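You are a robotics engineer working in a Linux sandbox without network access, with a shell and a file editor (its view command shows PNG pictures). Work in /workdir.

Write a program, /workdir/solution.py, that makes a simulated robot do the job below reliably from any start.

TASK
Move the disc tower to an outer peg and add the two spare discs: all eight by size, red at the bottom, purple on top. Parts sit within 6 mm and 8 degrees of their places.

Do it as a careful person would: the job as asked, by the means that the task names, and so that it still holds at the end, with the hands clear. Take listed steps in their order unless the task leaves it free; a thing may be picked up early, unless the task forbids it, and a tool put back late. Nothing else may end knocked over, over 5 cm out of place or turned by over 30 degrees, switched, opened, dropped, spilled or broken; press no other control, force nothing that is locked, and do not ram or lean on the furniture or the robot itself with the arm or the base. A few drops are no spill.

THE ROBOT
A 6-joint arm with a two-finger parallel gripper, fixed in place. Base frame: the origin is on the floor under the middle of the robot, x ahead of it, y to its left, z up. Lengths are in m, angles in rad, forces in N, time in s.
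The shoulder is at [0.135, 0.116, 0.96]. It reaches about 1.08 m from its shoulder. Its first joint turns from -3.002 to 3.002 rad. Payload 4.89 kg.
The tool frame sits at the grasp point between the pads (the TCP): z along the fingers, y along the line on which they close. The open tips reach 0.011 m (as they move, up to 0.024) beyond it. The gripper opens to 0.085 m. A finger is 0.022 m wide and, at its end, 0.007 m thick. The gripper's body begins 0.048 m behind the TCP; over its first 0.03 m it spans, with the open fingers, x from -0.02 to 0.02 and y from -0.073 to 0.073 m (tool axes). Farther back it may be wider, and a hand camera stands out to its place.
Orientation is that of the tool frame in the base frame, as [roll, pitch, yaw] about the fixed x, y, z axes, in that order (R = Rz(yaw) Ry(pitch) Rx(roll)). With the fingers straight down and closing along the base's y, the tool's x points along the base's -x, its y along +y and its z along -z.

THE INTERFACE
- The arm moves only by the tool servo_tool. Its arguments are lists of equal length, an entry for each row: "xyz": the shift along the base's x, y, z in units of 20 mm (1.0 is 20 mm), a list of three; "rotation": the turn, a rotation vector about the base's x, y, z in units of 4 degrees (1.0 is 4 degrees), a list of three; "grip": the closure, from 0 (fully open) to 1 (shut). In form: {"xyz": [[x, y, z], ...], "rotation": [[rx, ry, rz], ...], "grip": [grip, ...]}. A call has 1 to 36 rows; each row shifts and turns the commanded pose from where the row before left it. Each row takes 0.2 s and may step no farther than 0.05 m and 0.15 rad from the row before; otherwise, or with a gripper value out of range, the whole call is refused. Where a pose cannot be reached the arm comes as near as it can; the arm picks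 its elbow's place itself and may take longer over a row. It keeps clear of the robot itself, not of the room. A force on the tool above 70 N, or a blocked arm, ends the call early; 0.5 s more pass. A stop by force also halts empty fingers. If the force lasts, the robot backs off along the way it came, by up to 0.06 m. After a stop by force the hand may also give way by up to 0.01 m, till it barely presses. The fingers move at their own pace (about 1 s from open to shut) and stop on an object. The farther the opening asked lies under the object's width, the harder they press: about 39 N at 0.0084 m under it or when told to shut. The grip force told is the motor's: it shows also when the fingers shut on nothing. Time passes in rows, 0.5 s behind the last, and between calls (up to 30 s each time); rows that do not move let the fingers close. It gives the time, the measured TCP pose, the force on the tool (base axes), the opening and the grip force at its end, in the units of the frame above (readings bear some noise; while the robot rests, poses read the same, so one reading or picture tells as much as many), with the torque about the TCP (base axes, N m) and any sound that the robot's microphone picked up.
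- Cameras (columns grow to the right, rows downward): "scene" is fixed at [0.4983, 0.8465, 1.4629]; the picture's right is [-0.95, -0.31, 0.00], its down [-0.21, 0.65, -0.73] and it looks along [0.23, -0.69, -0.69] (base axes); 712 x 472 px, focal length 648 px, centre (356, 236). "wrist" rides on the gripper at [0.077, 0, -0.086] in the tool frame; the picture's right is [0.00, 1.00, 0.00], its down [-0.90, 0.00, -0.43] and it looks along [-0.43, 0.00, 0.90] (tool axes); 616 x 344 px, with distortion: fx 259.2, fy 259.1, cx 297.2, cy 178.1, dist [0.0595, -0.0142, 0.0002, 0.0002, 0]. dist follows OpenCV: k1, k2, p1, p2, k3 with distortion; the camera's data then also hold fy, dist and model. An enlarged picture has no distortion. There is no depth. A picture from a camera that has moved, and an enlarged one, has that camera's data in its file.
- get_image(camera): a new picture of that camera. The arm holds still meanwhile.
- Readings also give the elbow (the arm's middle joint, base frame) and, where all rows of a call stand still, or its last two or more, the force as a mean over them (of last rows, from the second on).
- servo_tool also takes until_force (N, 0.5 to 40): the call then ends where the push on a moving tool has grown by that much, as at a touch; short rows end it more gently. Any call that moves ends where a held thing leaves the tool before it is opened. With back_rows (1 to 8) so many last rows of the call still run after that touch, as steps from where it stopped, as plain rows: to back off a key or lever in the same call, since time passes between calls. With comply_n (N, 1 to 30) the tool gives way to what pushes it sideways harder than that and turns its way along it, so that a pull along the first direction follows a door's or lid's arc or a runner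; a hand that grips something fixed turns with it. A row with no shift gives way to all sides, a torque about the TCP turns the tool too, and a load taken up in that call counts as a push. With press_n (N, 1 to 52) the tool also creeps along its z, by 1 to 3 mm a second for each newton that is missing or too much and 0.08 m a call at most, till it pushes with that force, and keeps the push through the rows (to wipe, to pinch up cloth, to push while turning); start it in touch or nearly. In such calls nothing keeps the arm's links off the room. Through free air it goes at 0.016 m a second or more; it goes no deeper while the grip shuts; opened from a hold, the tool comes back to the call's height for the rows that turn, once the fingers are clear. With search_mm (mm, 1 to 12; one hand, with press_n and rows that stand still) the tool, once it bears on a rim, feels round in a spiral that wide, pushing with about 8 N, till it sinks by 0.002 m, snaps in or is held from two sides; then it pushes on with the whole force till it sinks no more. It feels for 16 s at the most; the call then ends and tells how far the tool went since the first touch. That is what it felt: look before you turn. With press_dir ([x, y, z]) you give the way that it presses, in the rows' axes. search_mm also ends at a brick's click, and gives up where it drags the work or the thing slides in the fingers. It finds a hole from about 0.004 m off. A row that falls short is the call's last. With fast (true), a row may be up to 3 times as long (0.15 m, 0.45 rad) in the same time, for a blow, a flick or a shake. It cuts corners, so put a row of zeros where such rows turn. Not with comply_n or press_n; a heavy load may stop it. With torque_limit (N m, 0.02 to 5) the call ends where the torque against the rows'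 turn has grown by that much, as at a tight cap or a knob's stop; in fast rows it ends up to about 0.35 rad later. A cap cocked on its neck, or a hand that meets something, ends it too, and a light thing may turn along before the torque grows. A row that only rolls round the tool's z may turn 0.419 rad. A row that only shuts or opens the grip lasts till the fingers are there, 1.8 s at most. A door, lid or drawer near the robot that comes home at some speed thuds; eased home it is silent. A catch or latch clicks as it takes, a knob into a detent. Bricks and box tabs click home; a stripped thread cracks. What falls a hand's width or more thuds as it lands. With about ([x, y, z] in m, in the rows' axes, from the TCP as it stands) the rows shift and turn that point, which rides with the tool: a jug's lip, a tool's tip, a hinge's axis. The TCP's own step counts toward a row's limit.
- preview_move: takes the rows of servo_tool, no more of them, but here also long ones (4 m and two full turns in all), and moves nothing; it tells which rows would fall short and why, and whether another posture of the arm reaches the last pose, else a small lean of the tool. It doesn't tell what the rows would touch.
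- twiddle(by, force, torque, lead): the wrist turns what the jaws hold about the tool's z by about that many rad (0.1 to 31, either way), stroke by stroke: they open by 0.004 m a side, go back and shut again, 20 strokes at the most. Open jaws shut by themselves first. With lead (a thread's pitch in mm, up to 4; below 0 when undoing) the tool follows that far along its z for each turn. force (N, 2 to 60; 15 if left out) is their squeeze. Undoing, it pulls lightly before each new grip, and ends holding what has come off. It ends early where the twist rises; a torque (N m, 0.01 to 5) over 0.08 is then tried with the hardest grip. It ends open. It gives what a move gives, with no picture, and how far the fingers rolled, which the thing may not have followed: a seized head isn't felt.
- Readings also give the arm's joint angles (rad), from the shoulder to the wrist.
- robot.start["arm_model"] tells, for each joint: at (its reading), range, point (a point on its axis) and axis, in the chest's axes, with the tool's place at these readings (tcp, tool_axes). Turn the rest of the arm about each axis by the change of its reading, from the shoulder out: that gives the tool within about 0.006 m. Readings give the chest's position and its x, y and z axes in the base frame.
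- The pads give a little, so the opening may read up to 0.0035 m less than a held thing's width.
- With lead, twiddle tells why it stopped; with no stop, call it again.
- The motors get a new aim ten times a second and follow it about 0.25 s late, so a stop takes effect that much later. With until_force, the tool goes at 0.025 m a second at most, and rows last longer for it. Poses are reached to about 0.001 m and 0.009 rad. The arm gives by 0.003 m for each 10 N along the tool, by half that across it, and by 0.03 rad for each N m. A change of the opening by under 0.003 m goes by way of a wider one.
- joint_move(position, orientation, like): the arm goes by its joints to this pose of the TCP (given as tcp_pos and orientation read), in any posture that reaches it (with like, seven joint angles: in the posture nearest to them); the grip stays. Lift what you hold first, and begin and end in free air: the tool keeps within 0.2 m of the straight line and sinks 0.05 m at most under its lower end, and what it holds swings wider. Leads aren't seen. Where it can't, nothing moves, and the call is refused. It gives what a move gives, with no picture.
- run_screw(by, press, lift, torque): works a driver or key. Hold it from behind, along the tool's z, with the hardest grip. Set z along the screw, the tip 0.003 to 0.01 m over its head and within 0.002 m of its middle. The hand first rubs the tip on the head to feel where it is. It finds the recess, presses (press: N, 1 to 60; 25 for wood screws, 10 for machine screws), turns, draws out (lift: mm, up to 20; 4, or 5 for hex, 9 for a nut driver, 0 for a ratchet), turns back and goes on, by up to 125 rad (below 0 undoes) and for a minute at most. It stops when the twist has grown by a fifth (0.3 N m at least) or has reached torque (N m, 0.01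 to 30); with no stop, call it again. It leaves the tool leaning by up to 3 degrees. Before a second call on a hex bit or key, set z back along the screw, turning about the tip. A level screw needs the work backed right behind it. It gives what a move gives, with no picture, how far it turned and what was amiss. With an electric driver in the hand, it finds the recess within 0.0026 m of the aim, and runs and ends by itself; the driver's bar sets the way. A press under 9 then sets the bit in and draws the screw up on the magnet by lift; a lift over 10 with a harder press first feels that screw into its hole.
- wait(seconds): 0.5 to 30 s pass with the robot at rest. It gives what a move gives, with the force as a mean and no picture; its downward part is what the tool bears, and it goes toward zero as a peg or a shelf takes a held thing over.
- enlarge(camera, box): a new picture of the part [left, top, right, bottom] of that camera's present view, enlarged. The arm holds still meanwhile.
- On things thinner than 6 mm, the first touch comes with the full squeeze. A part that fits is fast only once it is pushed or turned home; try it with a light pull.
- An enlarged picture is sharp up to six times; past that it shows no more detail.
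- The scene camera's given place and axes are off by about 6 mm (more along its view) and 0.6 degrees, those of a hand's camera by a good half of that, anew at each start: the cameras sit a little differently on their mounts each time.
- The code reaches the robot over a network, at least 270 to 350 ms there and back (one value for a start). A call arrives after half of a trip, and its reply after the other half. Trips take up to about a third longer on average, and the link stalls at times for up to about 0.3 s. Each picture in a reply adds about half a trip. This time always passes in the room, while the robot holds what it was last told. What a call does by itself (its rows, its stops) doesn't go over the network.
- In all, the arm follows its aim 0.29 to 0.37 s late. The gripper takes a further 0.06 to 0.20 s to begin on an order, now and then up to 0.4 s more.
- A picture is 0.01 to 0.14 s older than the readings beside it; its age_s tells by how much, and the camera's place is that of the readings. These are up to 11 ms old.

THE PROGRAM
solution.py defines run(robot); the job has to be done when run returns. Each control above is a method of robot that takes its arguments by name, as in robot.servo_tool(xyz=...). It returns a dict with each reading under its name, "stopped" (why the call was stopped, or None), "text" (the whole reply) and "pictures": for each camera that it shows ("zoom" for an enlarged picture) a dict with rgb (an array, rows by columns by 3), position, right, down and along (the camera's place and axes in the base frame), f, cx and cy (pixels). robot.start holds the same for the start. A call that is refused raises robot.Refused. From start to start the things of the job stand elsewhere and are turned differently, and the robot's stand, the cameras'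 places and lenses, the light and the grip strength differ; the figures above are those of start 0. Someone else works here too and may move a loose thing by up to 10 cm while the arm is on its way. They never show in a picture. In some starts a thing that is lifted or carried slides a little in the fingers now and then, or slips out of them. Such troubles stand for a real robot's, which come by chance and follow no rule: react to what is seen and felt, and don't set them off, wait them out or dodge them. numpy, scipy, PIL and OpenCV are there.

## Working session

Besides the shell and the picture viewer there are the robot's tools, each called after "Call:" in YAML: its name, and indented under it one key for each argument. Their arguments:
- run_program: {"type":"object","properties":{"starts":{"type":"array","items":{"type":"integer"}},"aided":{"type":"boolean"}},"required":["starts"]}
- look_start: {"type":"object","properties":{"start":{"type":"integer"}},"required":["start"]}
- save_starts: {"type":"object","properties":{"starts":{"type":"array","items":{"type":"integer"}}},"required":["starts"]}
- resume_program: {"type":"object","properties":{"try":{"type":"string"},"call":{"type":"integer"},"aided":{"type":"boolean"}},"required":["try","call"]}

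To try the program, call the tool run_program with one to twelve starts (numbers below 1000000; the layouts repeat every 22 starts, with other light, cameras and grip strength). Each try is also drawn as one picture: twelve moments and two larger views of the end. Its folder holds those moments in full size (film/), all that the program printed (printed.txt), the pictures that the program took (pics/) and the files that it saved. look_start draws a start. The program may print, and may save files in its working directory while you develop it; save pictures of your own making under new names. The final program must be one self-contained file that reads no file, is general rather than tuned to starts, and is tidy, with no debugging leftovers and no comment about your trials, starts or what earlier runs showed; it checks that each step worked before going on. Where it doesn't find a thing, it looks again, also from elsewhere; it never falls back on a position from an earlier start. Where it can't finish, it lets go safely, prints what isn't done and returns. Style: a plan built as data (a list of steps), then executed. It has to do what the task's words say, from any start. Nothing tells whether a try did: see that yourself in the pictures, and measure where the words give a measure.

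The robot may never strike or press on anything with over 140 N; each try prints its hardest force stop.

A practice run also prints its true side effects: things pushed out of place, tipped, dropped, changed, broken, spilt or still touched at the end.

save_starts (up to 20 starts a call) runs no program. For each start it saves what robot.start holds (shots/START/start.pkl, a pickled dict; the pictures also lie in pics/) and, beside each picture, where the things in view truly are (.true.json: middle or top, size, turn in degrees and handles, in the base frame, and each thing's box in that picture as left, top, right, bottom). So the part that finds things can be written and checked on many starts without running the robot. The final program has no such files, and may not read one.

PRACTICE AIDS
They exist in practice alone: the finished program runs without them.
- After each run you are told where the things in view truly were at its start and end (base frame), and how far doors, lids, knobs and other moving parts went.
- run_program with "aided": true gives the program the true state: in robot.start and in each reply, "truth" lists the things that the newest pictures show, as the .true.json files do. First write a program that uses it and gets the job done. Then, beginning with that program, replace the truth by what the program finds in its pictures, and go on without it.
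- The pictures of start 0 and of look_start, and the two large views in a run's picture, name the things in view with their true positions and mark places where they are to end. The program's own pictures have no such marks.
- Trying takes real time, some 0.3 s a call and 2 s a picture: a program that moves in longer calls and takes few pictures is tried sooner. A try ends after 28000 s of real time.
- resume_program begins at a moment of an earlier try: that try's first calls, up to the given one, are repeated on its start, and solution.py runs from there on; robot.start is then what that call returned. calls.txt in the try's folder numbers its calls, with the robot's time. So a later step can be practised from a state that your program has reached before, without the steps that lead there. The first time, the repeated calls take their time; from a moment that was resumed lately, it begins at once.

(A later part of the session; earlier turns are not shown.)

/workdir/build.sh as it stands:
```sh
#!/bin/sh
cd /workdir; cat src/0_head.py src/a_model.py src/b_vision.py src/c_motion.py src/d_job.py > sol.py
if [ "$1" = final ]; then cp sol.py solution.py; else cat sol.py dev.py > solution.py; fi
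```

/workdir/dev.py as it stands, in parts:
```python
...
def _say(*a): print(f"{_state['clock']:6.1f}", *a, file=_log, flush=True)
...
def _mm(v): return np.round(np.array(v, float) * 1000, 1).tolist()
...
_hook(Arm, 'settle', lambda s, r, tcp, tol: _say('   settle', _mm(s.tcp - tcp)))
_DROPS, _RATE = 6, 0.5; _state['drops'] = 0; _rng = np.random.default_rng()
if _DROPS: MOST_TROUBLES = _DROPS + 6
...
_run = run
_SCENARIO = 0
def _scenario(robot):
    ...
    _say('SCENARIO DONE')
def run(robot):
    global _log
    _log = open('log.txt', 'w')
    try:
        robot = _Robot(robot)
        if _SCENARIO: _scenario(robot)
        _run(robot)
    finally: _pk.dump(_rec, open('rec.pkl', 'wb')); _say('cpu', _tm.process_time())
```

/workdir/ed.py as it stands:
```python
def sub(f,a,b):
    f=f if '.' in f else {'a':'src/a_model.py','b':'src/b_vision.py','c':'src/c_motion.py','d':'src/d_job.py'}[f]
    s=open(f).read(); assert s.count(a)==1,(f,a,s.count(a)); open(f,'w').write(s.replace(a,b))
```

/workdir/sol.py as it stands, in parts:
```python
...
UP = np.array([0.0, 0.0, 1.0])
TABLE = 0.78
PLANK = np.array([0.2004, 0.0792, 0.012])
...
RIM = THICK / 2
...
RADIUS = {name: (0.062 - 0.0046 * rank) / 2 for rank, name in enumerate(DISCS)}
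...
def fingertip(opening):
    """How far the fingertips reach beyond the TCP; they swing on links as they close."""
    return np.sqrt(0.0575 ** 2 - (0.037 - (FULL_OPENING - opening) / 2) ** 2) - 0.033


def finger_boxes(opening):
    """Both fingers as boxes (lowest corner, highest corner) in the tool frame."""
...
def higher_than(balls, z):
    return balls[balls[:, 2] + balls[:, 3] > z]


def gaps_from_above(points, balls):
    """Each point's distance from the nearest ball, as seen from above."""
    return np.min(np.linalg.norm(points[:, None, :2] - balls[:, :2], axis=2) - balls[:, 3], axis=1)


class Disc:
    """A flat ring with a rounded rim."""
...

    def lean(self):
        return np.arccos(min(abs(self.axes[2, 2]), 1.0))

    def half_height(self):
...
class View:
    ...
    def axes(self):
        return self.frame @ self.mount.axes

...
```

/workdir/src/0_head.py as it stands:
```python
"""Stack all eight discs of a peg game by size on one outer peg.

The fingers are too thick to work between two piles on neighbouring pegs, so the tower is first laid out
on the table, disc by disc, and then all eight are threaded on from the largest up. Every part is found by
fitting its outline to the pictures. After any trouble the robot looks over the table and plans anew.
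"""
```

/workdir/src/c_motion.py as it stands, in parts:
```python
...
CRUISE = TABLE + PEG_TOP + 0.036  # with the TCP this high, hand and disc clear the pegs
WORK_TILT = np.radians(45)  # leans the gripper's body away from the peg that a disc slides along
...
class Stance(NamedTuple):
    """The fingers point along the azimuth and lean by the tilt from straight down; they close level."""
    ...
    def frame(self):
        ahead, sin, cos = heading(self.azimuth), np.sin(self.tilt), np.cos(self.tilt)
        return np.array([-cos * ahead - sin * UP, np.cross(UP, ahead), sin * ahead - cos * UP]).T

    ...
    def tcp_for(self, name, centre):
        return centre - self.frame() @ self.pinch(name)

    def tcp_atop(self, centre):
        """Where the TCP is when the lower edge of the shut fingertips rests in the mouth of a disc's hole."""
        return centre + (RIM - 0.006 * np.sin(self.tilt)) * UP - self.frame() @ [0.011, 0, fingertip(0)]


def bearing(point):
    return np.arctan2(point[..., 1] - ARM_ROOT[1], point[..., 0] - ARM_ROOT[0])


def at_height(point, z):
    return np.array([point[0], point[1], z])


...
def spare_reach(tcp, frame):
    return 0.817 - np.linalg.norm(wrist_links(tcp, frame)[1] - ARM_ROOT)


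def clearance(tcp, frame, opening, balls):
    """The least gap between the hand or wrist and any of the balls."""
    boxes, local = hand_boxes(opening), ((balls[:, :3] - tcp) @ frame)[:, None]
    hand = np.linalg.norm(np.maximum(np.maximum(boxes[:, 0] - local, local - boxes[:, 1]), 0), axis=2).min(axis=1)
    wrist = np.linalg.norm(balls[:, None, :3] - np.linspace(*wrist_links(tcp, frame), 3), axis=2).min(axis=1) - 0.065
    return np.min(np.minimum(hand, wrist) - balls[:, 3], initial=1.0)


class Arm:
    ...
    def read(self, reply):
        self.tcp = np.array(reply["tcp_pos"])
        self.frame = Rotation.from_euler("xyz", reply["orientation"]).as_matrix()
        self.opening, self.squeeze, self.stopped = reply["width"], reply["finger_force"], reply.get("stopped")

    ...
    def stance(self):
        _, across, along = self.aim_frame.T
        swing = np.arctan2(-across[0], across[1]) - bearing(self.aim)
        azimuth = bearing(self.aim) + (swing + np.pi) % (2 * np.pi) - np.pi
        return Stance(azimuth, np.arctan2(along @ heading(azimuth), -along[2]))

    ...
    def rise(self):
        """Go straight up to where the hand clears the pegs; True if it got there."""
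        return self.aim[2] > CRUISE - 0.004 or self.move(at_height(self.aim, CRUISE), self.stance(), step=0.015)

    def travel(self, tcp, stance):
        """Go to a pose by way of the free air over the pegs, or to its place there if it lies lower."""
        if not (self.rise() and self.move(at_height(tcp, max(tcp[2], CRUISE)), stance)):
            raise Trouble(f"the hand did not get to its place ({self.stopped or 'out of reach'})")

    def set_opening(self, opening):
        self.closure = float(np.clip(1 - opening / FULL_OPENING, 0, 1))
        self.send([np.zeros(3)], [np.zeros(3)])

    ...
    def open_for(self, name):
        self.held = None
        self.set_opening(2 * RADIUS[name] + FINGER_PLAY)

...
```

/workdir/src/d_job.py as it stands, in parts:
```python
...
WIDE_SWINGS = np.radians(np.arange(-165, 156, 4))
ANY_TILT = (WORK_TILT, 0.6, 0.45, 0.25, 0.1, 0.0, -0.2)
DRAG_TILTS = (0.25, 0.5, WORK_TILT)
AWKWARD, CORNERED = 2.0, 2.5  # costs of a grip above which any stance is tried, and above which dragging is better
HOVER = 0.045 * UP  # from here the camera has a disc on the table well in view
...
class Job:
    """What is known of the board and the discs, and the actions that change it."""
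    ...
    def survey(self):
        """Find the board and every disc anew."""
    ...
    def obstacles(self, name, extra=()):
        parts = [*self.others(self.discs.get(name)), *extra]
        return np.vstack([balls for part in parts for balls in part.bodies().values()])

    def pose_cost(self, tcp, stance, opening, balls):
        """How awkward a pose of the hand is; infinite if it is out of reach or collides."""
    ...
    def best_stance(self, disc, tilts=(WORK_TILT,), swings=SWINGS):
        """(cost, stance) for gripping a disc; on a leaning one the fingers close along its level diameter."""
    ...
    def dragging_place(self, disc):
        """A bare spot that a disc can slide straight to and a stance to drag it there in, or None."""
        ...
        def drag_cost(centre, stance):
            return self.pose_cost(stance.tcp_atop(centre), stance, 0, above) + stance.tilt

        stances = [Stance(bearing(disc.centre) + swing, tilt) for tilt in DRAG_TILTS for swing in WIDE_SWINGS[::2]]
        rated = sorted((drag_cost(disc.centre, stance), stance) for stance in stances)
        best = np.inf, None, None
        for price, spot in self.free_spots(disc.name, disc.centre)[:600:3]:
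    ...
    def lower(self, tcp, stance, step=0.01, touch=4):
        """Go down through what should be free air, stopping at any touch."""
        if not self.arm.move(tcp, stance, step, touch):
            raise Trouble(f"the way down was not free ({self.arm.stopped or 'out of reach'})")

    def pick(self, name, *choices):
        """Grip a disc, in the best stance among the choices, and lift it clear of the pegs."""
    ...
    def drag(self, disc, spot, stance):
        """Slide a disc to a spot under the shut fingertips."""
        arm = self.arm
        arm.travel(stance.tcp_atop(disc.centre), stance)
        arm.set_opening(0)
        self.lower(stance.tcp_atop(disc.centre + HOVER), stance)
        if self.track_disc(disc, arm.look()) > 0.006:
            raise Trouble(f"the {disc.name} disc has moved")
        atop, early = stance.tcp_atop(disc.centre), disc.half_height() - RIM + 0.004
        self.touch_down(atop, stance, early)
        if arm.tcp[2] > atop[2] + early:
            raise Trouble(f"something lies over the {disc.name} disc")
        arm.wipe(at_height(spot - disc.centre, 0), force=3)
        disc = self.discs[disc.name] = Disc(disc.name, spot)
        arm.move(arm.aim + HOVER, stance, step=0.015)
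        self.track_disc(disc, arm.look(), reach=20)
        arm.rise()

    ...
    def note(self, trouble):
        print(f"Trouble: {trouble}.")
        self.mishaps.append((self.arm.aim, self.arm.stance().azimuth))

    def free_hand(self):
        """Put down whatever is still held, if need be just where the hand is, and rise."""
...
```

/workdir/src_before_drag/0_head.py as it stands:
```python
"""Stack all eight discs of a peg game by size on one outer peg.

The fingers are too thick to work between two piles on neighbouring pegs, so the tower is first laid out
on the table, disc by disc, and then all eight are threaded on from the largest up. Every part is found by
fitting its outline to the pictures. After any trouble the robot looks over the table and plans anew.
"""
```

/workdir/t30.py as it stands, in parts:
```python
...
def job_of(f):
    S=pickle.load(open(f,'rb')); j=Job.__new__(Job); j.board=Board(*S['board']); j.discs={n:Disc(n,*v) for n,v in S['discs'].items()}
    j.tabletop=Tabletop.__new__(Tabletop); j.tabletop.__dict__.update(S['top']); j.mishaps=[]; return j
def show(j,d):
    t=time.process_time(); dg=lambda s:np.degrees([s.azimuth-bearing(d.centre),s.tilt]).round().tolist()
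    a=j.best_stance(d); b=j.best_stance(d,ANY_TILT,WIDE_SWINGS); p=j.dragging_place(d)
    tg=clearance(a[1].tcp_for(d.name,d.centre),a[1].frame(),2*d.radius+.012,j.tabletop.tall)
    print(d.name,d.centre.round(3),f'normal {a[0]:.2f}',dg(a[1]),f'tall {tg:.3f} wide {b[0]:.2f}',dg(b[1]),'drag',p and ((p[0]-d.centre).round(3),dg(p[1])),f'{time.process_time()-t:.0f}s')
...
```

View /workdir/t.png

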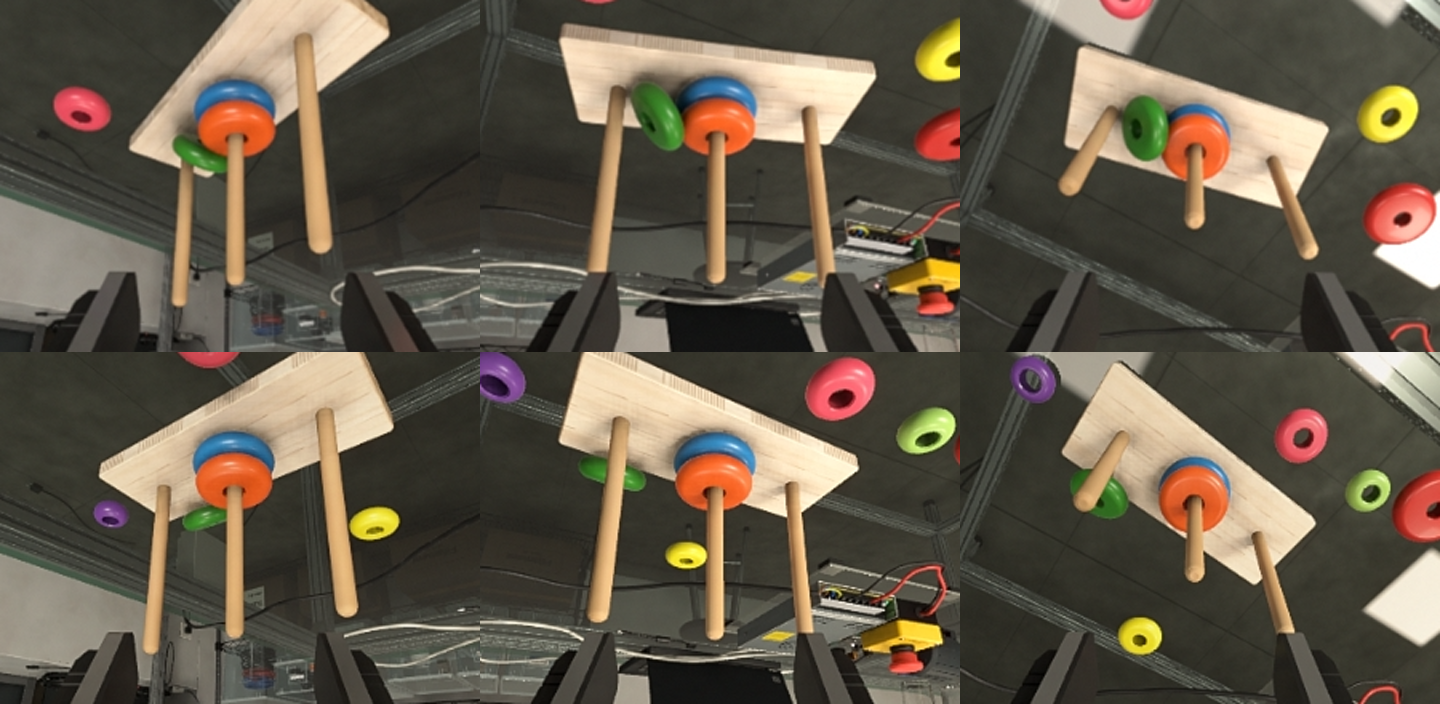

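```bash
cd /workdir && cat > t33.py <<'E'
from t30 import *
j=job_of('/tmp/st_024_start45_81.pkl')
def st(j,d):
    dg=lambda s:np.degrees([s.azimuth-bearing(d.centre),s.tilt]).round().tolist()
    a=j.best_stance(d); b=j.best_stance(d,ANY_TILT,WIDE_SWINGS); print(d.name,round(a[0],2),dg(a[1]),round(b[0],2),dg(b[1]))
st(j,j.discs['orange']); del j.discs['orange']; st(j,j.discs['large green']); st(j,j.discs['blue']); del j.discs['blue']; st(j,j.discs['large green'])
j=job_of('/tmp/st_024_start47_104.pkl'); d=j.discs['large green']
balls=j.obstacles(d.name); above=higher_than(balls,d.centre[2]+RIM-.002); hb=higher_than(balls,d.centre[2]-RIM+.002)
for tilt in (-.2,0,.1,.25,.5,.785,1.0):
    row=[]
    for sw in range(-120,121,15):
        s=Stance(bearing(d.centre)+np.radians(sw),tilt); t=s.tcp_atop(d.centre)
        row.append(f'{1000*min(spare_reach(t,s.frame()),spare_reach(at_height(t,CRUISE),s.frame())):4.0f}/{1000*clearance(t,s.frame(),0,above):<3.0f}')
    print(tilt,' '.join(row))
print()
for tilt in (-.2,0,.1,.25,.5,.785,1.0):
    row=[]
    for sw in range(-120,121,15):
        s=Stance(bearing(d.centre)+np.radians(sw),tilt); t=s.tcp_for(d.name,d.centre)
        row.append(f'{1000*min(spare_reach(t,s.frame()),spare_reach(at_height(t,CRUISE),s.frame())):4.0f}/{1000*clearance(t,s.frame(),2*d.radius+.012,hb):<3.0f}')
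    print(tilt,' '.join(row))
E
python t33.py
```

```text
orange inf [-105.0, 45.0] inf [-165.0, -11.0]
large green inf [-105.0, 45.0] inf [-165.0, -11.0]
blue inf [-105.0, 45.0] inf [-165.0, -11.0]
large green inf [-105.0, 45.0] inf [-165.0, -11.0]
-0.2   53/-5    37/-5    19/-5     2/-4   -14/4    -28/11   -38/12   -44/5    -46/-3   -44/-3   -37/-3   -26/2    -12/1      4/-5    21/-5    38/-5    55/-5 
0   27/-5    24/-5    21/-5    19/-5    16/-3    14/-5    12/-3    11/7     11/1     11/-5    12/-2    14/3     16/1     19/-4    21/-0    24/-5    27/-5 
0.1   13/-5    17/-4    22/-5    27/-5    31/-5    34/-5    37/-5    39/-5    39/1     39/-5    37/-2    34/-3    30/-5    26/-4    21/-5    16/-5    12/-5 
0.25   -8/1      7/-5    23/-5    38/-5    52/-5    64/-5    74/-5    79/-5    81/-5    79/-5    73/-5    64/-5    51/-5    36/-5    20/-5     4/-5   -11/-5 
0.5  -43/1    -11/-5    22/-5    55/-5    85/-5   110/-5   129/-5   142/-5   146/-5   143/-5   131/-5   111/-5    84/-5    52/-5    17/-5   -18/-5   -49/7  
0.785  -83/1    -33/-5    20/-5    70/-5   113/-5   149/-5   178/-5   197/-5   205/-5   201/-5   184/-5   156/-5   116/-5    65/-5     9/-0   -46/12   -94/24 
1.0 -114/9    -52/-5    17/-11   78/-5   125/-5   162/-5   195/-5   218/-5   229/-5   225/-5   208/-5   180/-5   135/-5    70/1     -3/12   -71/23  -127/29 

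-0.2   48/-5    34/-5    20/-5     6/-5    -8/-5   -19/-5   -28/-6   -33/-4   -34/-5   -32/-5   -26/-5   -17/-5    -6/-5     8/-6    22/-5    36/-5    49/-5 
0   23/-5    22/-4    21/-5    21/-5    20/-5    19/-5    19/-5    19/-1    18/-1    19/-5    19/-2    19/-1    20/-5    21/-4    21/-5    22/-5    23/-5 
0.1   10/-3    16/-4    22/-5    28/-5    34/-5    39/-5    42/-5    45/-5    45/-5    44/-5    42/-5    38/-5    33/-5    27/-5    21/-5    15/-5     9/-5 
0.25  -10/-1     6/-5    22/-2    39/-5    54/-5    67/-5    77/-5    83/-5    85/-5    83/-5    77/-5    66/-5    53/-5    37/-5    20/-5     3/-5   -13/-5 
0.5  -43/-2   -12/-5    22/-5    55/-5    85/-5   110/-5   130/-5   143/-5   147/-5   144/-5   131/-5   111/-5    84/-5    52/-5    17/-5   -18/-4   -50/-2 
0.785  -81/-2   -32/-5    21/-5    70/-5   113/-5   148/-5   176/-5   195/-5   203/-5   199/-5   183/-5   155/-5   115/-5    65/-5     9/-4   -45/-1   -93/-1 
1.0 -111/-8   -49/-8    19/-22   78/-8   123/-8   158/-7   190/-8   212/-8   223/-8   219/-8   203/-5   178/-5   134/-5    71/-5    -2/-3   -68/-1  -125/-1 
```

```bash
cd /workdir && cp -r src src_before_corner && python - <<'E'
from ed import sub
sub('c','''    def tcp_atop(self, centre):
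        """Where the TCP is when the lower edge of the shut fingertips rests in the mouth of a disc's hole."""
        return centre + (RIM - 0.006 * np.sin(self.tilt)) * UP - self.frame() @ [0.011, 0, fingertip(0)]
''','''    def slant(self, disc):
        """The angle between the fingers and a disc's axis."""
        return np.arccos(np.clip(-self.frame()[:, 2] @ disc.face(), -1, 1))

    def tcp_atop(self, disc):
        """Where the TCP is when an edge or corner of the shut fingertips rests in the mouth of a disc's hole."""
        corner = np.clip(-5 * disc.face() @ self.frame()[:, :2], -1, 1) * [0.011, 0.0075]
        mouth = disc.centre + (RIM - 0.006 * np.sin(self.slant(disc))) * disc.face()
        return mouth - self.frame() @ [*corner, fingertip(0)]
''')
sub('a','''    def lean(self):
        return np.arccos(min(abs(self.axes[2, 2]), 1.0))
''','''    def face(self):
        """The normal of its upper face."""
        return self.axes[:, 2] * np.copysign(1, self.axes[2, 2])

    def lean(self):
        return np.arccos(min(self.face()[2], 1.0))
''')
sub('d','DRAG_TILTS = (0.25, 0.5, WORK_TILT)','DRAG_TILTS = (0.0, 0.25, 0.5, WORK_TILT)')
sub('d','''            return self.pose_cost(stance.tcp_atop(centre), stance, 0, above) + stance.tilt

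        stances = [Stance(bearing(disc.centre) + swing, tilt) for tilt in DRAG_TILTS for swing in WIDE_SWINGS[::2]]
        rated = sorted((drag_cost(disc.centre, stance), stance) for stance in stances)
''','''            return self.pose_cost(stance.tcp_atop(disc) + centre - disc.centre, stance, 0, above) + stance.slant(disc)

        stances = [Stance(bearing(disc.centre) + swing, tilt) for tilt in DRAG_TILTS for swing in WIDE_SWINGS[::2]]
        rated = sorted((drag_cost(disc.centre, stance), stance) for stance in stances if stance.slant(disc) > 0.2)
''')
sub('d','''        arm.travel(stance.tcp_atop(disc.centre), stance)
        arm.set_opening(0)
        self.lower(stance.tcp_atop(disc.centre + HOVER), stance)
''','''        arm.travel(stance.tcp_atop(disc), stance)
        arm.set_opening(0)
        self.lower(stance.tcp_atop(disc) + HOVER, stance)
''')
sub('d','atop, early = stance.tcp_atop(disc.centre),','atop, early = stance.tcp_atop(disc),')
sub('dev.py','_DROPS, _RATE = 6, 0.5','_DROPS, _RATE = 0, 0.5')
E
./build.sh; cat > t33.py <<'E'
from t30 import *
for f,n in (('024_start45_81','large green'),('024_start47_104','large green'),('018_start106_193','yellow')):
    j=job_of(f'/tmp/st_{f}.pkl'); d=j.discs[n]; show(j,d); p=j.dragging_place(d)
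    if p: print('  to local',((p[0]-j.board.centre)@j.board.axes*1000).round(),'slant',np.degrees(p[1].slant(d)).round())
E
python t33.py; sed -n 66,84p runs/024_start45/calls.txt | cut -c1-120;  sed -n 86,96p runs/024_start47/calls.txt | cut -c1-120
```

```text
large green [0.683 0.423 0.812] normal inf [-105.0, 45.0] tall 0.057 wide inf [-165.0, -11.0] drag None 1s
large green [0.773 0.496 0.796] normal inf [-105.0, 45.0] tall 0.076 wide inf [-165.0, -11.0] drag (array([-0.14 ,  0.156, -0.008]), [-141.0, 0.0]) 11s
  to local [150. -48.   8.] slant 33.0
yellow [0.753 0.581 0.788] normal 3.79 [-42.0, 45.0] tall -0.015 wide 2.99 [-33.0, 6.0] drag (array([ 0.109, -0.095,  0.   ]), [-37.0, 14.0]) 4s
  to local [-109. -131.    8.] slant 14.0
66 181.8 s servo_tool
67 183.3 s servo_tool
68 186.4 s servo_tool
69 192.7 s servo_tool
70 194.5 s servo_tool
71 198.1 s servo_tool
72 198.5 s get_image
73 201.7 s servo_tool
74 202.0 s get_image
75 204.9 s servo_tool
76 205.2 s get_image
77 209.2 s servo_tool
78 209.4 s get_image
79 212.4 s servo_tool
80 212.8 s get_image
81 235.2 s servo_tool
82 237.2 s servo_tool
83 241.2 s servo_tool
84 241.5 s get_image
86 260.4 s get_image
87 263.5 s servo_tool
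88 263.8 s get_image
89 265.8 s servo_tool
90 269.2 s servo_tool
91 276.3 s servo_tool
92 278.2 s servo_tool
93 282.2 s servo_tool
94 282.6 s get_image
95 285.8 s servo_tool
96 286.2 s get_image
```

```bash
cd /workdir && cat > t33.py <<'E'
from t30 import *
j=job_of('/tmp/st_024_start45_81.pkl'); d=j.discs['large green']
balls=j.obstacles(d.name); above=higher_than(balls,d.centre[2]+RIM-.002)
for tilt in (0,.25,.5,.785,1.0,1.15):
    row=[]
    for sw in range(-30,81,8):
        s=Stance(bearing(d.centre)+np.radians(sw),tilt); t=s.tcp_atop(d)
        row.append(f'{np.degrees(s.slant(d)):4.0f}/{1000*clearance(t,s.frame(),0,above):<3.0f}')
    print(f'{tilt:5}',' '.join(row))
print(fingertip(0), finger_boxes(0)[:3])
E
python t33.py
```

```text
    0   50/-5    50/-5    50/-5    50/-5    50/-5    50/-5    50/-5    50/-5    50/-5    50/-5    50/-5    50/-5    50/-5    50/-5 
 0.25   62/-5    62/-5    60/-5    59/-5    58/-5    56/-5    54/-5    52/-5    50/-5    48/-5    46/-5    44/-5    43/-5    41/-5 
  0.5   76/-5    74/-5    72/-5    70/-5    67/-5    64/-5    61/-5    57/-5    54/-5    50/-5    46/-5    43/-5    39/-5    35/-5 
0.785   91/-5    88/-5    85/-5    82/-5    79/-3    75/-2    70/-1    66/-1    61/-1    56/-2    51/-3    45/-5    40/-5    34/-5 
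  1.0  102/-5    99/-3    96/1     92/2     88/0     83/-2    78/-1    73/-1    67/-1    62/-2    56/-3    50/-5    44/-5    38/-5 
 1.15  110/-4   107/0    103/5     99/4     94/3     89/0     84/-1    78/-1    72/-1    66/-1    60/-3    54/-4    48/-5    42/-5 
0.0242167807552994 [[[-0.011       0.         -0.01578322]
  [ 0.011       0.0075      0.02421678]]

 [[-0.01        0.         -0.02078322]
  [ 0.01        0.014       0.01921678]]

 [[-0.014       0.         -0.03378322]
  [ 0.014       0.031      -0.01978322]]]
```

Call:
resume_program:
  try: "024_start47"
  call: 92
  aided: true

```text
start 47: the program ran to its end; ended at 1811 s after 508 calls; force stops 0; side effects: disc lime on the floor; picture: runs/025_start47/film.png
truly, at the start (base frame, m): wooden peg board middle [0.697, 0.508, 0.852], turned -48.0 degrees; red disc middle [0.508, 0.563, 0.788], turned -20.0 degrees; blue disc middle [0.697, 0.508, 0.8], turned -46.0 degrees; orange disc middle [0.697, 0.509, 0.815], turned -29.0 degrees; large green disc middle [0.697, 0.508, 0.831], turned -12.0 degrees; yellow disc middle [0.698, 0.508, 0.846], turned 5.0 degrees; pink disc middle [0.697, 0.508, 0.861], turned 22.0 degrees; small green disc middle [0.698, 0.508, 0.876], turned 39.0 degrees; purple disc middle [0.794, 0.409, 0.788], turned 93.0 degrees
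truly, at the end (base frame, m): wooden peg board middle [0.697, 0.511, 0.852], turned -48.0 degrees; red disc middle [0.508, 0.563, 0.788], turned -20.0 degrees; blue disc middle [0.697, 0.51, 0.8], turned -46.0 degrees; orange disc middle [0.697, 0.511, 0.815], turned -29.0 degrees; yellow disc middle [0.704, 0.426, 0.794], turned 8.0 degrees; pink disc middle [0.61, 0.484, 0.788], turned -6.0 degrees; purple disc middle [0.794, 0.409, 0.788], turned 93.0 degrees
truly, parts that move: terminal cover turns from 0 (shut) to 85 (open) degrees: -0 at the start, -0 to -0 on the way, -0 at the end; red stop button slides from 0 (shut) to 4 (open) mm: 0 at the start, 0 to 0 on the way, 0 at the end
Trouble: the hand can't get at the large green disc.
Trouble: the hand can't get at the large green disc.
Trouble: the hand can't get at the large green disc.
Trouble: the hand can't get at the large green disc.
Trouble: the hand can't get at the large green disc.
Trouble: the hand can't get at the large green disc.
Trouble: the hand can't get at the large green disc.
Trouble: the hand can't get at the large green disc.
Trouble: the hand can't get at the large green disc.
Trouble: the hand can't get at the large green disc.
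Trouble: the hand can't get at the large green disc.
Trouble: the hand can't get at the large green disc.
Trouble: the hand can't get at the large green disc.
Trouble: the hand can't get at the large green disc.
Not done. Not stacked: red, blue, orange, large green, yellow, pink, small green, purple. Not found: small green.
```

```bash
cd /workdir && grep -v -e '   move' -e '  find' -e settle runs/025_start47/log.txt | head -48 | cut -c1-150; tail -1 runs/025_start47/log.txt
```

```text
 375.8 SURVEY # 36 bmark [0.77, 0.78, 0.86, 0.85, 0.8] board [697.4, 510.3] 131.6  err [0.4, -0.7] truetilt 0 mount [78.7, 2.6, -85.4] spots 3908 tall
 375.8       purple [793.9, 408.4, 787.7] 0.0 None  err [-0.1, -0.6, -0.3] truetilt 0
 375.8       pink [610.4, 483.5, 787.7] 0.0 None  err [0.4, -0.5, -0.3] truetilt 0
 375.8       yellow [703.4, 425.5, 794.4] 30.8 None  err [-0.6, -0.5, 0.4] truetilt 150
 375.8       large green [775.5, 496.2, 795.6] 30.9 None  err [0.5, 0.2, -0.4] truetilt 31
 375.8       orange [697.3, 510.7, 815.0] 0.0 (0, 1)  err [0.3, -0.3, 0.0] truetilt 0
 375.8       blue [697.5, 509.5, 799.7] 0.0 (0, 0)  err [0.5, -0.5, -0.3] truetilt 0
 375.8       red [507.8, 563.1, 787.7] 0.0 None  err [-0.2, 0.1, -0.3] truetilt 0
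 375.8 DRAG large green [775.5, 496.2, 795.6] None
 396.3 TROUBLE pick the hand can't get at the large green disc # 37 sup None
 491.4 SURVEY # 72 bmark [0.78, 0.77, 0.86, 0.82, 0.77] board [697.2, 510.5] 131.6  err [0.2, -0.5] truetilt 0 mount [78.8, 2.9, -85.2] spots 3846 tal
 491.4       purple [793.8, 408.6, 787.7] 0.0 None  err [-0.2, -0.4, -0.3] truetilt 0
 491.4       pink [610.3, 483.7, 787.7] 0.0 None  err [0.3, -0.3, -0.3] truetilt 0
 491.4       yellow [703.2, 425.8, 794.6] 30.8 None  err [-0.8, -0.2, 0.6] truetilt 150
 491.4       large green [775.3, 496.2, 796.0] 31.0 None  err [0.3, 0.2, -0.0] truetilt 31
 491.4       orange [697.1, 510.9, 815.0] 0.0 (0, 1)  err [0.1, -0.1, 0.0] truetilt 0
 491.4       blue [697.1, 509.8, 799.7] 0.0 (0, 0)  err [0.1, -0.2, -0.3] truetilt 0
 491.4       red [507.6, 563.2, 787.7] 0.0 None  err [-0.4, 0.2, -0.3] truetilt 0
 491.4 DRAG large green [775.3, 496.2, 796.0] None
 505.6 TROUBLE pick the hand can't get at the large green disc # 73 sup None
 601.5 SURVEY # 108 bmark [0.78, 0.76, 0.86, 0.82, 0.76] board [697.0, 510.5] 131.7  err [0.0, -0.5] truetilt 0 mount [78.7, 2.8, -85.5] spots 3860 ta
 601.5       purple [793.7, 408.6, 787.7] 0.0 None  err [-0.3, -0.4, -0.3] truetilt 0
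 601.5       pink [610.1, 483.6, 787.7] 0.0 None  err [0.1, -0.4, -0.3] truetilt 0
 601.5       yellow [703.3, 425.7, 794.5] 31.1 None  err [-0.7, -0.3, 0.5] truetilt 150
 601.5       large green [775.1, 496.4, 795.8] 31.1 None  err [0.1, 0.4, -0.2] truetilt 31
 601.5       orange [697.0, 510.8, 815.0] 0.0 (0, 1)  err [-0.0, -0.2, 0.0] truetilt 0
 601.5       blue [697.0, 509.7, 799.7] 0.0 (0, 0)  err [0.0, -0.3, -0.3] truetilt 0
 601.5       red [507.3, 563.1, 787.7] 0.0 None  err [-0.7, 0.1, -0.3] truetilt 0
 601.5 DRAG large green [775.1, 496.4, 795.8] None
 615.3 TROUBLE pick the hand can't get at the large green disc # 109 sup None
 707.8 SURVEY # 144 bmark [0.79, 0.76, 0.87, 0.81, 0.76] board [697.2, 510.5] 131.7  err [0.2, -0.5] truetilt 0 mount [79.0, 2.5, -85.3] spots 3872 ta
 707.8       purple [793.7, 408.8, 787.7] 0.0 None  err [-0.3, -0.2, -0.3] truetilt 0
 707.8       pink [610.1, 483.7, 787.7] 0.0 None  err [0.1, -0.3, -0.3] truetilt 0
 707.8       yellow [703.1, 425.9, 794.8] 31.2 None  err [-0.9, -0.1, 0.8] truetilt 150
 707.8       large green [774.7, 496.4, 796.5] 31.0 None  err [-0.3, 0.4, 0.5] truetilt 31
 707.8       orange [696.7, 510.9, 815.0] 0.0 (0, 1)  err [-0.3, -0.1, 0.0] truetilt 0
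 707.8       blue [696.8, 509.7, 799.7] 0.0 (0, 0)  err [-0.2, -0.3, -0.3] truetilt 0
 707.8       red [507.5, 563.2, 787.7] 0.0 None  err [-0.5, 0.2, -0.3] truetilt 0
 707.8 DRAG large green [774.7, 496.4, 796.5] None
 720.6 TROUBLE pick the hand can't get at the large green disc # 145 sup None
 816.1 SURVEY # 180 bmark [0.78, 0.75, 0.86, 0.83, 0.73] board [697.2, 510.8] 131.6  err [0.2, -0.2] truetilt 0 mount [78.8, 3.2, -85.3] spots 3855 ta
 816.1       purple [793.7, 408.8, 787.7] 0.0 None  err [-0.3, -0.2, -0.3] truetilt 0
 816.1       pink [610.2, 483.9, 787.7] 0.0 None  err [0.2, -0.1, -0.3] truetilt 0
 816.1       yellow [703.2, 426.1, 794.6] 31.0 None  err [-0.8, 0.1, 0.6] truetilt 150
 816.1       large green [775.2, 496.5, 796.1] 31.0 None  err [0.2, 0.5, 0.1] truetilt 31
 816.1       orange [697.1, 511.2, 815.0] 0.0 (0, 1)  err [0.1, 0.2, 0.0] truetilt 0
 816.1       blue [697.3, 510.2, 799.7] 0.0 (0, 0)  err [0.3, 0.2, -0.3] truetilt 0
 816.1       red [507.5, 563.5, 787.7] 0.0 None  err [-0.5, 0.5, -0.3] truetilt 0
1810.5 cpu 570.910593331
```

View /workdir/runs/025_start47/film.png

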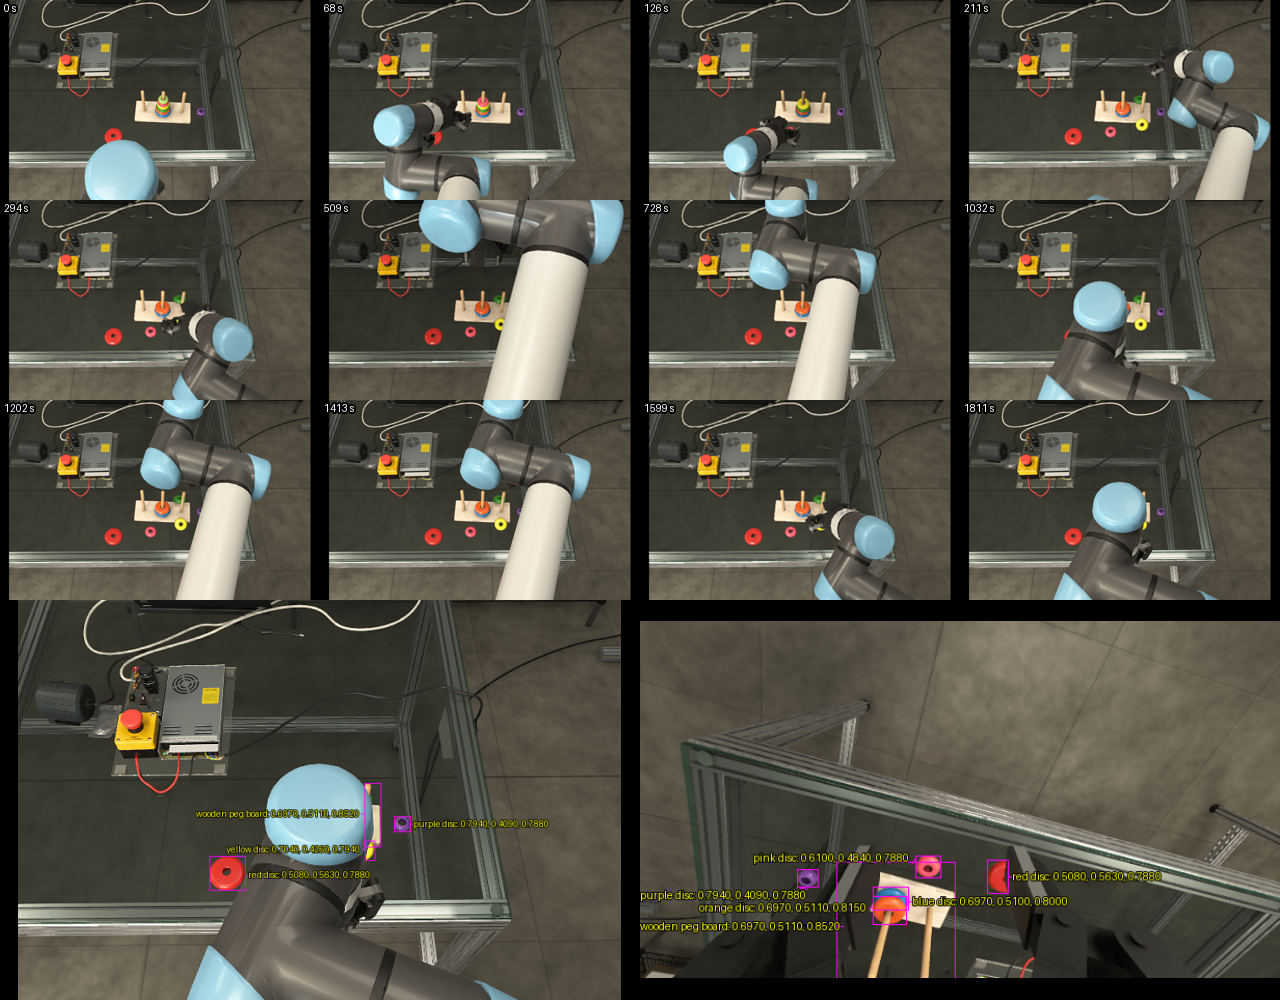

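```bash
cd /workdir && for f in runs/01[2-9]*/log.txt runs/02[0-4]*/log.txt; do awk -v f=$f '/SURVEY/{delete L} /^ *[0-9.]+       [a-z]/{ if ($0 ~ /None/) {n=$0; sub(/^ *[0-9.]+ +/,"",n); split(n,a," \\["); split(n,b,"\\] "); split(b[2],c," "); L[a[1]]=c[1]} } /PICKED/{n=$0; sub(/.*PICKED /,"",n); split(n,a," tilt"); if ($NF>1.5 || L[a[1]]>3) print f, "lean",L[a[1]], $0; L[a[1]]=0}' $f; done | cut -c6-130
```

```text
017_start37/log.txt lean 16.8  634.5 PICKED red tilt 45 swing -30 w 0.7
017_start41/log.txt lean 21.9  509.6 PICKED red tilt 45 swing -29 w -3.6
017_start42/log.txt lean 26.3  384.2 PICKED red tilt 34 swing 55 w -0.7
017_start42/log.txt lean 12.1  650.3 PICKED orange tilt 45 swing -15 w -0.3
017_start43/log.txt lean 24.2  702.0 PICKED red tilt 45 swing 3 w -1.3
017_start43/log.txt lean 16.9  899.2 PICKED red tilt 45 swing -3 w 0.1
021_start106/log.txt lean 47.3  477.2 PICKED purple tilt 45 swing 54 w -0.4 cost 2.04
021_start106/log.txt lean 0.0 1176.6 PICKED small green tilt 45 swing -12 w -0.1 cost 1.78
021_start107/log.txt lean 47.5  449.2 PICKED purple tilt 45 swing -15 w -1.0 cost 1.93
022_start105/log.txt lean 0.0  621.9 PICKED yellow tilt 34 swing 51 w 0.4 cost 2.05
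024_start47/log.txt lean 43.2  269.2 PICKED yellow tilt 45 swing 9 w -0.9 cost 1.5
```

```bash
cd /workdir && python - <<'E'
s=open('dev.py').read()
a=s.index('_SCENARIO = 0'); b=s.index('def run(robot):')
s=s[:a]+'''_SCENARIO = 1
def _scenario(robot):
    """set up leaning discs and drag them"""
    j = Job(robot); j.survey(); arm = j.arm
    for name in ('small green', 'pink', 'yellow', 'large green', 'orange'):
        try:
            j.pick(name)
            for _ in range(200):
                side = _rng.choice([-1, 1]); local = np.array([_rng.uniform(-.09, .09), side * (PLANK[1] / 2 + .005), PLANK[2] + RIM + .002])
                p = j.board.centre + j.board.axes @ local; cost, st = j.best_stance(Disc(name, p), (WORK_TILT, .45, .1), WIDE_SWINGS[::2])
                if cost < 3 and gaps_from_above(p[None], higher_than(j.obstacles(name), TABLE + .014))[0] > RADIUS[name] + .003: break
            arm.travel(st.tcp_for(name, p), st); j.lower(st.tcp_for(name, p), st); arm.open_for(name); arm.rise()
            j.survey(); d = j.discs[name]
            _say('LEANER', name, _mm((d.centre - j.board.centre) @ j.board.axes), round(float(np.degrees(d.lean()))), 'wide', round(float(j.best_stance(d, ANY_TILT, WIDE_SWINGS)[0]), 2))
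            if place := j.dragging_place(d):
                _say('slant', np.degrees(place[1].slant(d)).round()); j.drag(d, *place); _say('DRAGGED OK')
        except Trouble as t: j.note(t); j.free_hand()
        j.survey(); d = j.discs[name]; _say('AFTER', name, _mm(d.centre), round(float(np.degrees(d.lean()))))
    raise SystemExit
'''+s[b:]
s=s.replace("        if _SCENARIO: _scenario(robot)\n        _run(robot)","        if _SCENARIO:\n            try: _scenario(robot)\n            except SystemExit: return\n        _run(robot)")
open('dev.py','w').write(s)
E
./build.sh
```

```text
(no output)
```

Call:
run_program:
  starts: [48,49]
  aided: true

```text
start 48: the program ran to its end; ended at 771 s after 194 calls; force stops 0; side effects: none; picture: runs/026_start48/film.png
truly, at the start (base frame, m): wooden peg board middle [0.712, 0.466, 0.852], turned -69.0 degrees; red disc middle [0.533, 0.588, 0.788], turned 101.0 degrees; blue disc middle [0.712, 0.465, 0.8], turned -67.0 degrees; orange disc middle [0.712, 0.466, 0.815], turned -50.0 degrees; large green disc middle [0.712, 0.465, 0.831], turned -33.0 degrees; yellow disc middle [0.713, 0.465, 0.846], turned -16.0 degrees; pink disc middle [0.711, 0.466, 0.861], turned 1.0 degrees; small green disc middle [0.713, 0.466, 0.876], turned 18.0 degrees; purple disc middle [0.795, 0.34, 0.788], turned 20.0 degrees
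truly, at the end (base frame, m): wooden peg board middle [0.712, 0.466, 0.852], turned -69.0 degrees; red disc middle [0.533, 0.588, 0.788], turned 101.0 degrees; blue disc middle [0.712, 0.465, 0.8], turned -67.0 degrees; orange disc middle [0.56, 0.479, 0.788], turned 6.0 degrees; large green disc middle [0.633, 0.431, 0.788], turned 20.0 degrees; yellow disc middle [0.642, 0.511, 0.795], turned -13.0 degrees; pink disc middle [0.689, 0.371, 0.792], turned 37.0 degrees; small green disc middle [0.783, 0.417, 0.794], turned 102.0 degrees; purple disc middle [0.795, 0.34, 0.788], turned 20.0 degrees; terminal cover middle [0.626, 0.721, 0.816], turned to -0.0 degrees (shut 0.0, open 85.0); mains cord middle [0.951, 0.567, 0.783]; red stop button middle [0.571, 0.816, 0.869], slid to 0.0 (shut 0.0, open 0.004); power unit middle [0.642, 0.804, 0.818], turned -45.0 degrees
truly, parts that move: terminal cover turns from 0 (shut) to 85 (open) degrees: -0 at the start, -0 to -0 on the way, -0 at the end; red stop button slides from 0 (shut) to 4 (open) mm: 0 at the start, 0 to 0 on the way, 0 at the end
Trouble: the small green disc is not where it was expected.
Trouble: the pink disc is not where it was expected.
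Trouble: the yellow disc is not where it was expected.
Trouble: the way down was not free (stopped in row 15: the force on the tool changed by as much as was asked; the commanded pose now lies on the row's line, as far along as the tool got).
Trouble: the way down was not free (stopped in row 15: the force on the tool changed by as much as was asked; the commanded pose now lies on the row's line, as far along as the tool got).
Trouble: the way down was not free (stopped in row 16: the force on the tool changed by as much as was asked; the commanded pose now lies on the row's line, as far along as the tool got).
Trouble: the way down was not free (stopped in row 16: the force on the tool changed by as much as was asked; the commanded pose now lies on the row's line, as far along as the tool got).
Trouble: the way down was not free (stopped in row 16: the force on the tool changed by as much as was asked; the commanded pose now lies on the row's line, as far along as the tool got).

start 49: the program ran to its end; ended at 674 s after 190 calls; force stops 0; side effects: none; picture: runs/026_start49/film.png
truly, at the start (base frame, m): wooden peg board middle [0.596, 0.468, 0.852], turned 148.0 degrees; red disc middle [0.392, 0.555, 0.788], turned -118.0 degrees; blue disc middle [0.595, 0.468, 0.8], turned 151.0 degrees; orange disc middle [0.596, 0.467, 0.815], turned 168.0 degrees; large green disc middle [0.595, 0.468, 0.831], turned -175.0 degrees; yellow disc middle [0.595, 0.468, 0.846], turned -158.0 degrees; pink disc middle [0.596, 0.468, 0.861], turned -141.0 degrees; small green disc middle [0.595, 0.467, 0.876], turned -124.0 degrees; purple disc middle [0.78, 0.332, 0.788], turned -75.0 degrees
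truly, at the end (base frame, m): wooden peg board middle [0.589, 0.484, 0.852], turned 140.0 degrees; red disc middle [0.392, 0.555, 0.788], turned -118.0 degrees; blue disc middle [0.589, 0.484, 0.8], turned 143.0 degrees; orange disc middle [0.481, 0.515, 0.796], turned 137.0 degrees; large green disc middle [0.526, 0.606, 0.788], turned -173.0 degrees; yellow disc middle [0.588, 0.548, 0.795], turned 71.0 degrees; pink disc middle [0.723, 0.379, 0.788], turned -154.0 degrees; small green disc middle [0.598, 0.409, 0.793], turned -83.0 degrees; purple disc middle [0.78, 0.332, 0.788], turned -75.0 degrees; terminal cover middle [0.59, 0.757, 0.816], turned to -0.0 degrees (shut 0.0, open 85.0); mains cord middle [0.915, 0.603, 0.783]; red stop button middle [0.535, 0.852, 0.869], slid to 0.0 (shut 0.0, open 0.004)
truly, parts that move: terminal cover turns from 0 (shut) to 85 (open) degrees: -0 at the start, -0 to -0 on the way, -0 at the end; red stop button slides from 0 (shut) to 4 (open) mm: 0 at the start, 0 to 0 on the way, 0 at the end
Trouble: the small green disc is not where it was expected.
Trouble: the way down was not free (stopped in row 15: the force on the tool changed by as much as was asked; the commanded pose now lies on the row's line, as far along as the tool got).
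Trouble: the yellow disc is not where it was expected.
Trouble: the way down was not free (stopped in row 15: the force on the tool changed by as much as was asked; the commanded pose now lies on the row's line, as far along as the tool got).
Trouble: the orange disc is not where it was expected.
```

```bash
cd /workdir && for r in 48 49; do grep -A60 LEANER runs/026_start$r/log.txt | grep -E 'LEANER|DRAG|slant|SET|WIPED|TROUBLE|AFTER| disc .* sup' | cut -c1-150; grep -E 'LEANER' runs/026_start$r/log.txt >/dev/null; echo; done
```

```text
  98.6 LEANER small green [-71.7, -48.3, 14.4] 47 wide inf
  98.6 DRAG small green [782.6, 416.0, 794.4] ([855.9, 417.7], [75.0, 45.0])
  98.6 slant 64.0
 133.8 disc small green 1.1 sup 0.9  err [-0.9, 0.0, 0.2] truetilt 47 # 36
 141.0 SET [0.4, -0.8, 3.6]
 148.2 WIPED [868.4, 409.7, 804.7] [0.1, -1.5, 0.7] None 
 150.4 TROUBLE track_disc the small green disc is not where it was expected # 41 sup 0.0
 173.5 AFTER small green [782.3, 416.5, 794.4] 43
 254.1 LEANER pink [-79.0, 48.3, 15.1] 41 wide 0.77
 254.1 DRAG pink [695.0, 374.6, 795.1] ([623.6, 401.7], [-5.0, 29.0])
 254.1 slant 13.0
 295.3 disc pink 0.3 sup 1.0  err [-1.1, -0.1, 0.0] truetilt 42 # 78
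 303.7 SET [-0.0, -0.2, -0.1]
 310.8 WIPED [599.0, 393.3, 806.0] [1.8, 0.1, 3.0] None 
 313.1 TROUBLE track_disc the pink disc is not where it was expected # 83 sup 0.0
 335.1 AFTER pink [694.7, 375.1, 794.7] 40
 413.9 LEANER yellow [66.4, 48.8, 15.3] 37 wide 1.43
 413.9 DRAG yellow [642.5, 509.9, 795.3] ([575.9, 521.7], [-13.0, 14.0])
 413.9 slant 23.0
 454.8 disc yellow 1.3 sup 1.0  err [0.6, 0.0, -0.4] truetilt 36 # 120
 462.5 SET [0.1, -0.4, 1.2]
 469.7 WIPED [555.9, 516.0, 805.7] [0.9, -1.0, 3.0] None 
 471.9 TROUBLE track_disc the yellow disc is not where it was expected # 125 sup 0.0
 493.9 AFTER yellow [641.0, 510.8, 795.2] 35
 567.0 TROUBLE lower the way down was not free (stopped in row 15: the force on the tool changed by as much as was asked; the commanded pose now lies 
 586.4 SET [0.1, 0.0, 3.4]
 590.1 disc large green 2.9 sup 0.98  err [-0.4, -0.5, -0.3] truetilt 0 # 152

  91.6 LEANER small green [-39.6, 48.6, 13.7] 45 wide 1.15
  91.6 DRAG small green [603.4, 405.4, 793.7] ([667.4, 339.6], [3.0, 45.0])
  91.6 slant 13.0
 125.3 disc small green 1.9 sup 1.0  err [1.6, 1.4, -1.3] truetilt 45 # 36
 131.8 SET [-0.6, -0.2, 3.0]
 138.7 WIPED [654.9, 318.5, 804.7] [-1.4, 1.6, 3.3] None 
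 140.9 TROUBLE track_disc the small green disc is not where it was expected # 41 sup 0.0
 161.7 AFTER small green [603.4, 404.8, 793.8] 44
 214.9 TROUBLE lower the way down was not free (stopped in row 15: the force on the tool changed by as much as was asked; the commanded pose now lies 
 239.0 SET [-0.1, -1.0, 6.2]
 242.5 disc pink 1.5 sup 1.0  err [-0.2, -1.0, -0.3] truetilt 0 # 68
 341.9 LEANER yellow [43.4, -49.7, 15.5] 34 wide 4.0
 341.9 DRAG yellow [584.3, 532.7, 795.5] ([627.0, 603.6], [19.0, 0.0])
 341.9 slant 34.0
 381.3 disc yellow 0.9 sup 1.0  err [-0.1, 0.0, 0.6] truetilt 33 # 105
 388.9 SET [1.3, -0.2, 2.3]
 395.8 WIPED [635.1, 615.0, 803.9] [-1.4, -0.6, 2.6] None 
 397.9 TROUBLE track_disc the yellow disc is not where it was expected # 110 sup 0.0
 419.1 AFTER yellow [585.1, 532.7, 795.2] 34
 473.4 TROUBLE lower the way down was not free (stopped in row 15: the force on the tool changed by as much as was asked; the commanded pose now lies 
 496.0 SET [-0.5, -0.7, 1.5]
 499.5 disc large green 7.5 sup 1.0  err [-0.3, 0.3, -0.3] truetilt 0 # 137
 591.8 LEANER orange [78.5, 46.0, 17.5] 32 wide 0.62
 591.8 DRAG orange [503.9, 469.6, 797.5] ([394.9, 659.4], [11.0, 45.0])
 591.8 slant 13.0
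 632.2 disc orange 1.0 sup 0.99  err [-0.3, -1.2, 0.9] truetilt 33 # 174
 640.7 SET [0.8, 0.3, -2.1]
 650.3 WIPED [389.4, 649.8, 804.8] [0.2, -0.2, 0.2] None 
 652.5 TROUBLE track_disc the orange disc is not where it was expected # 179 sup 0.0
 673.8 AFTER orange [480.8, 515.2, 796.6] 29
```

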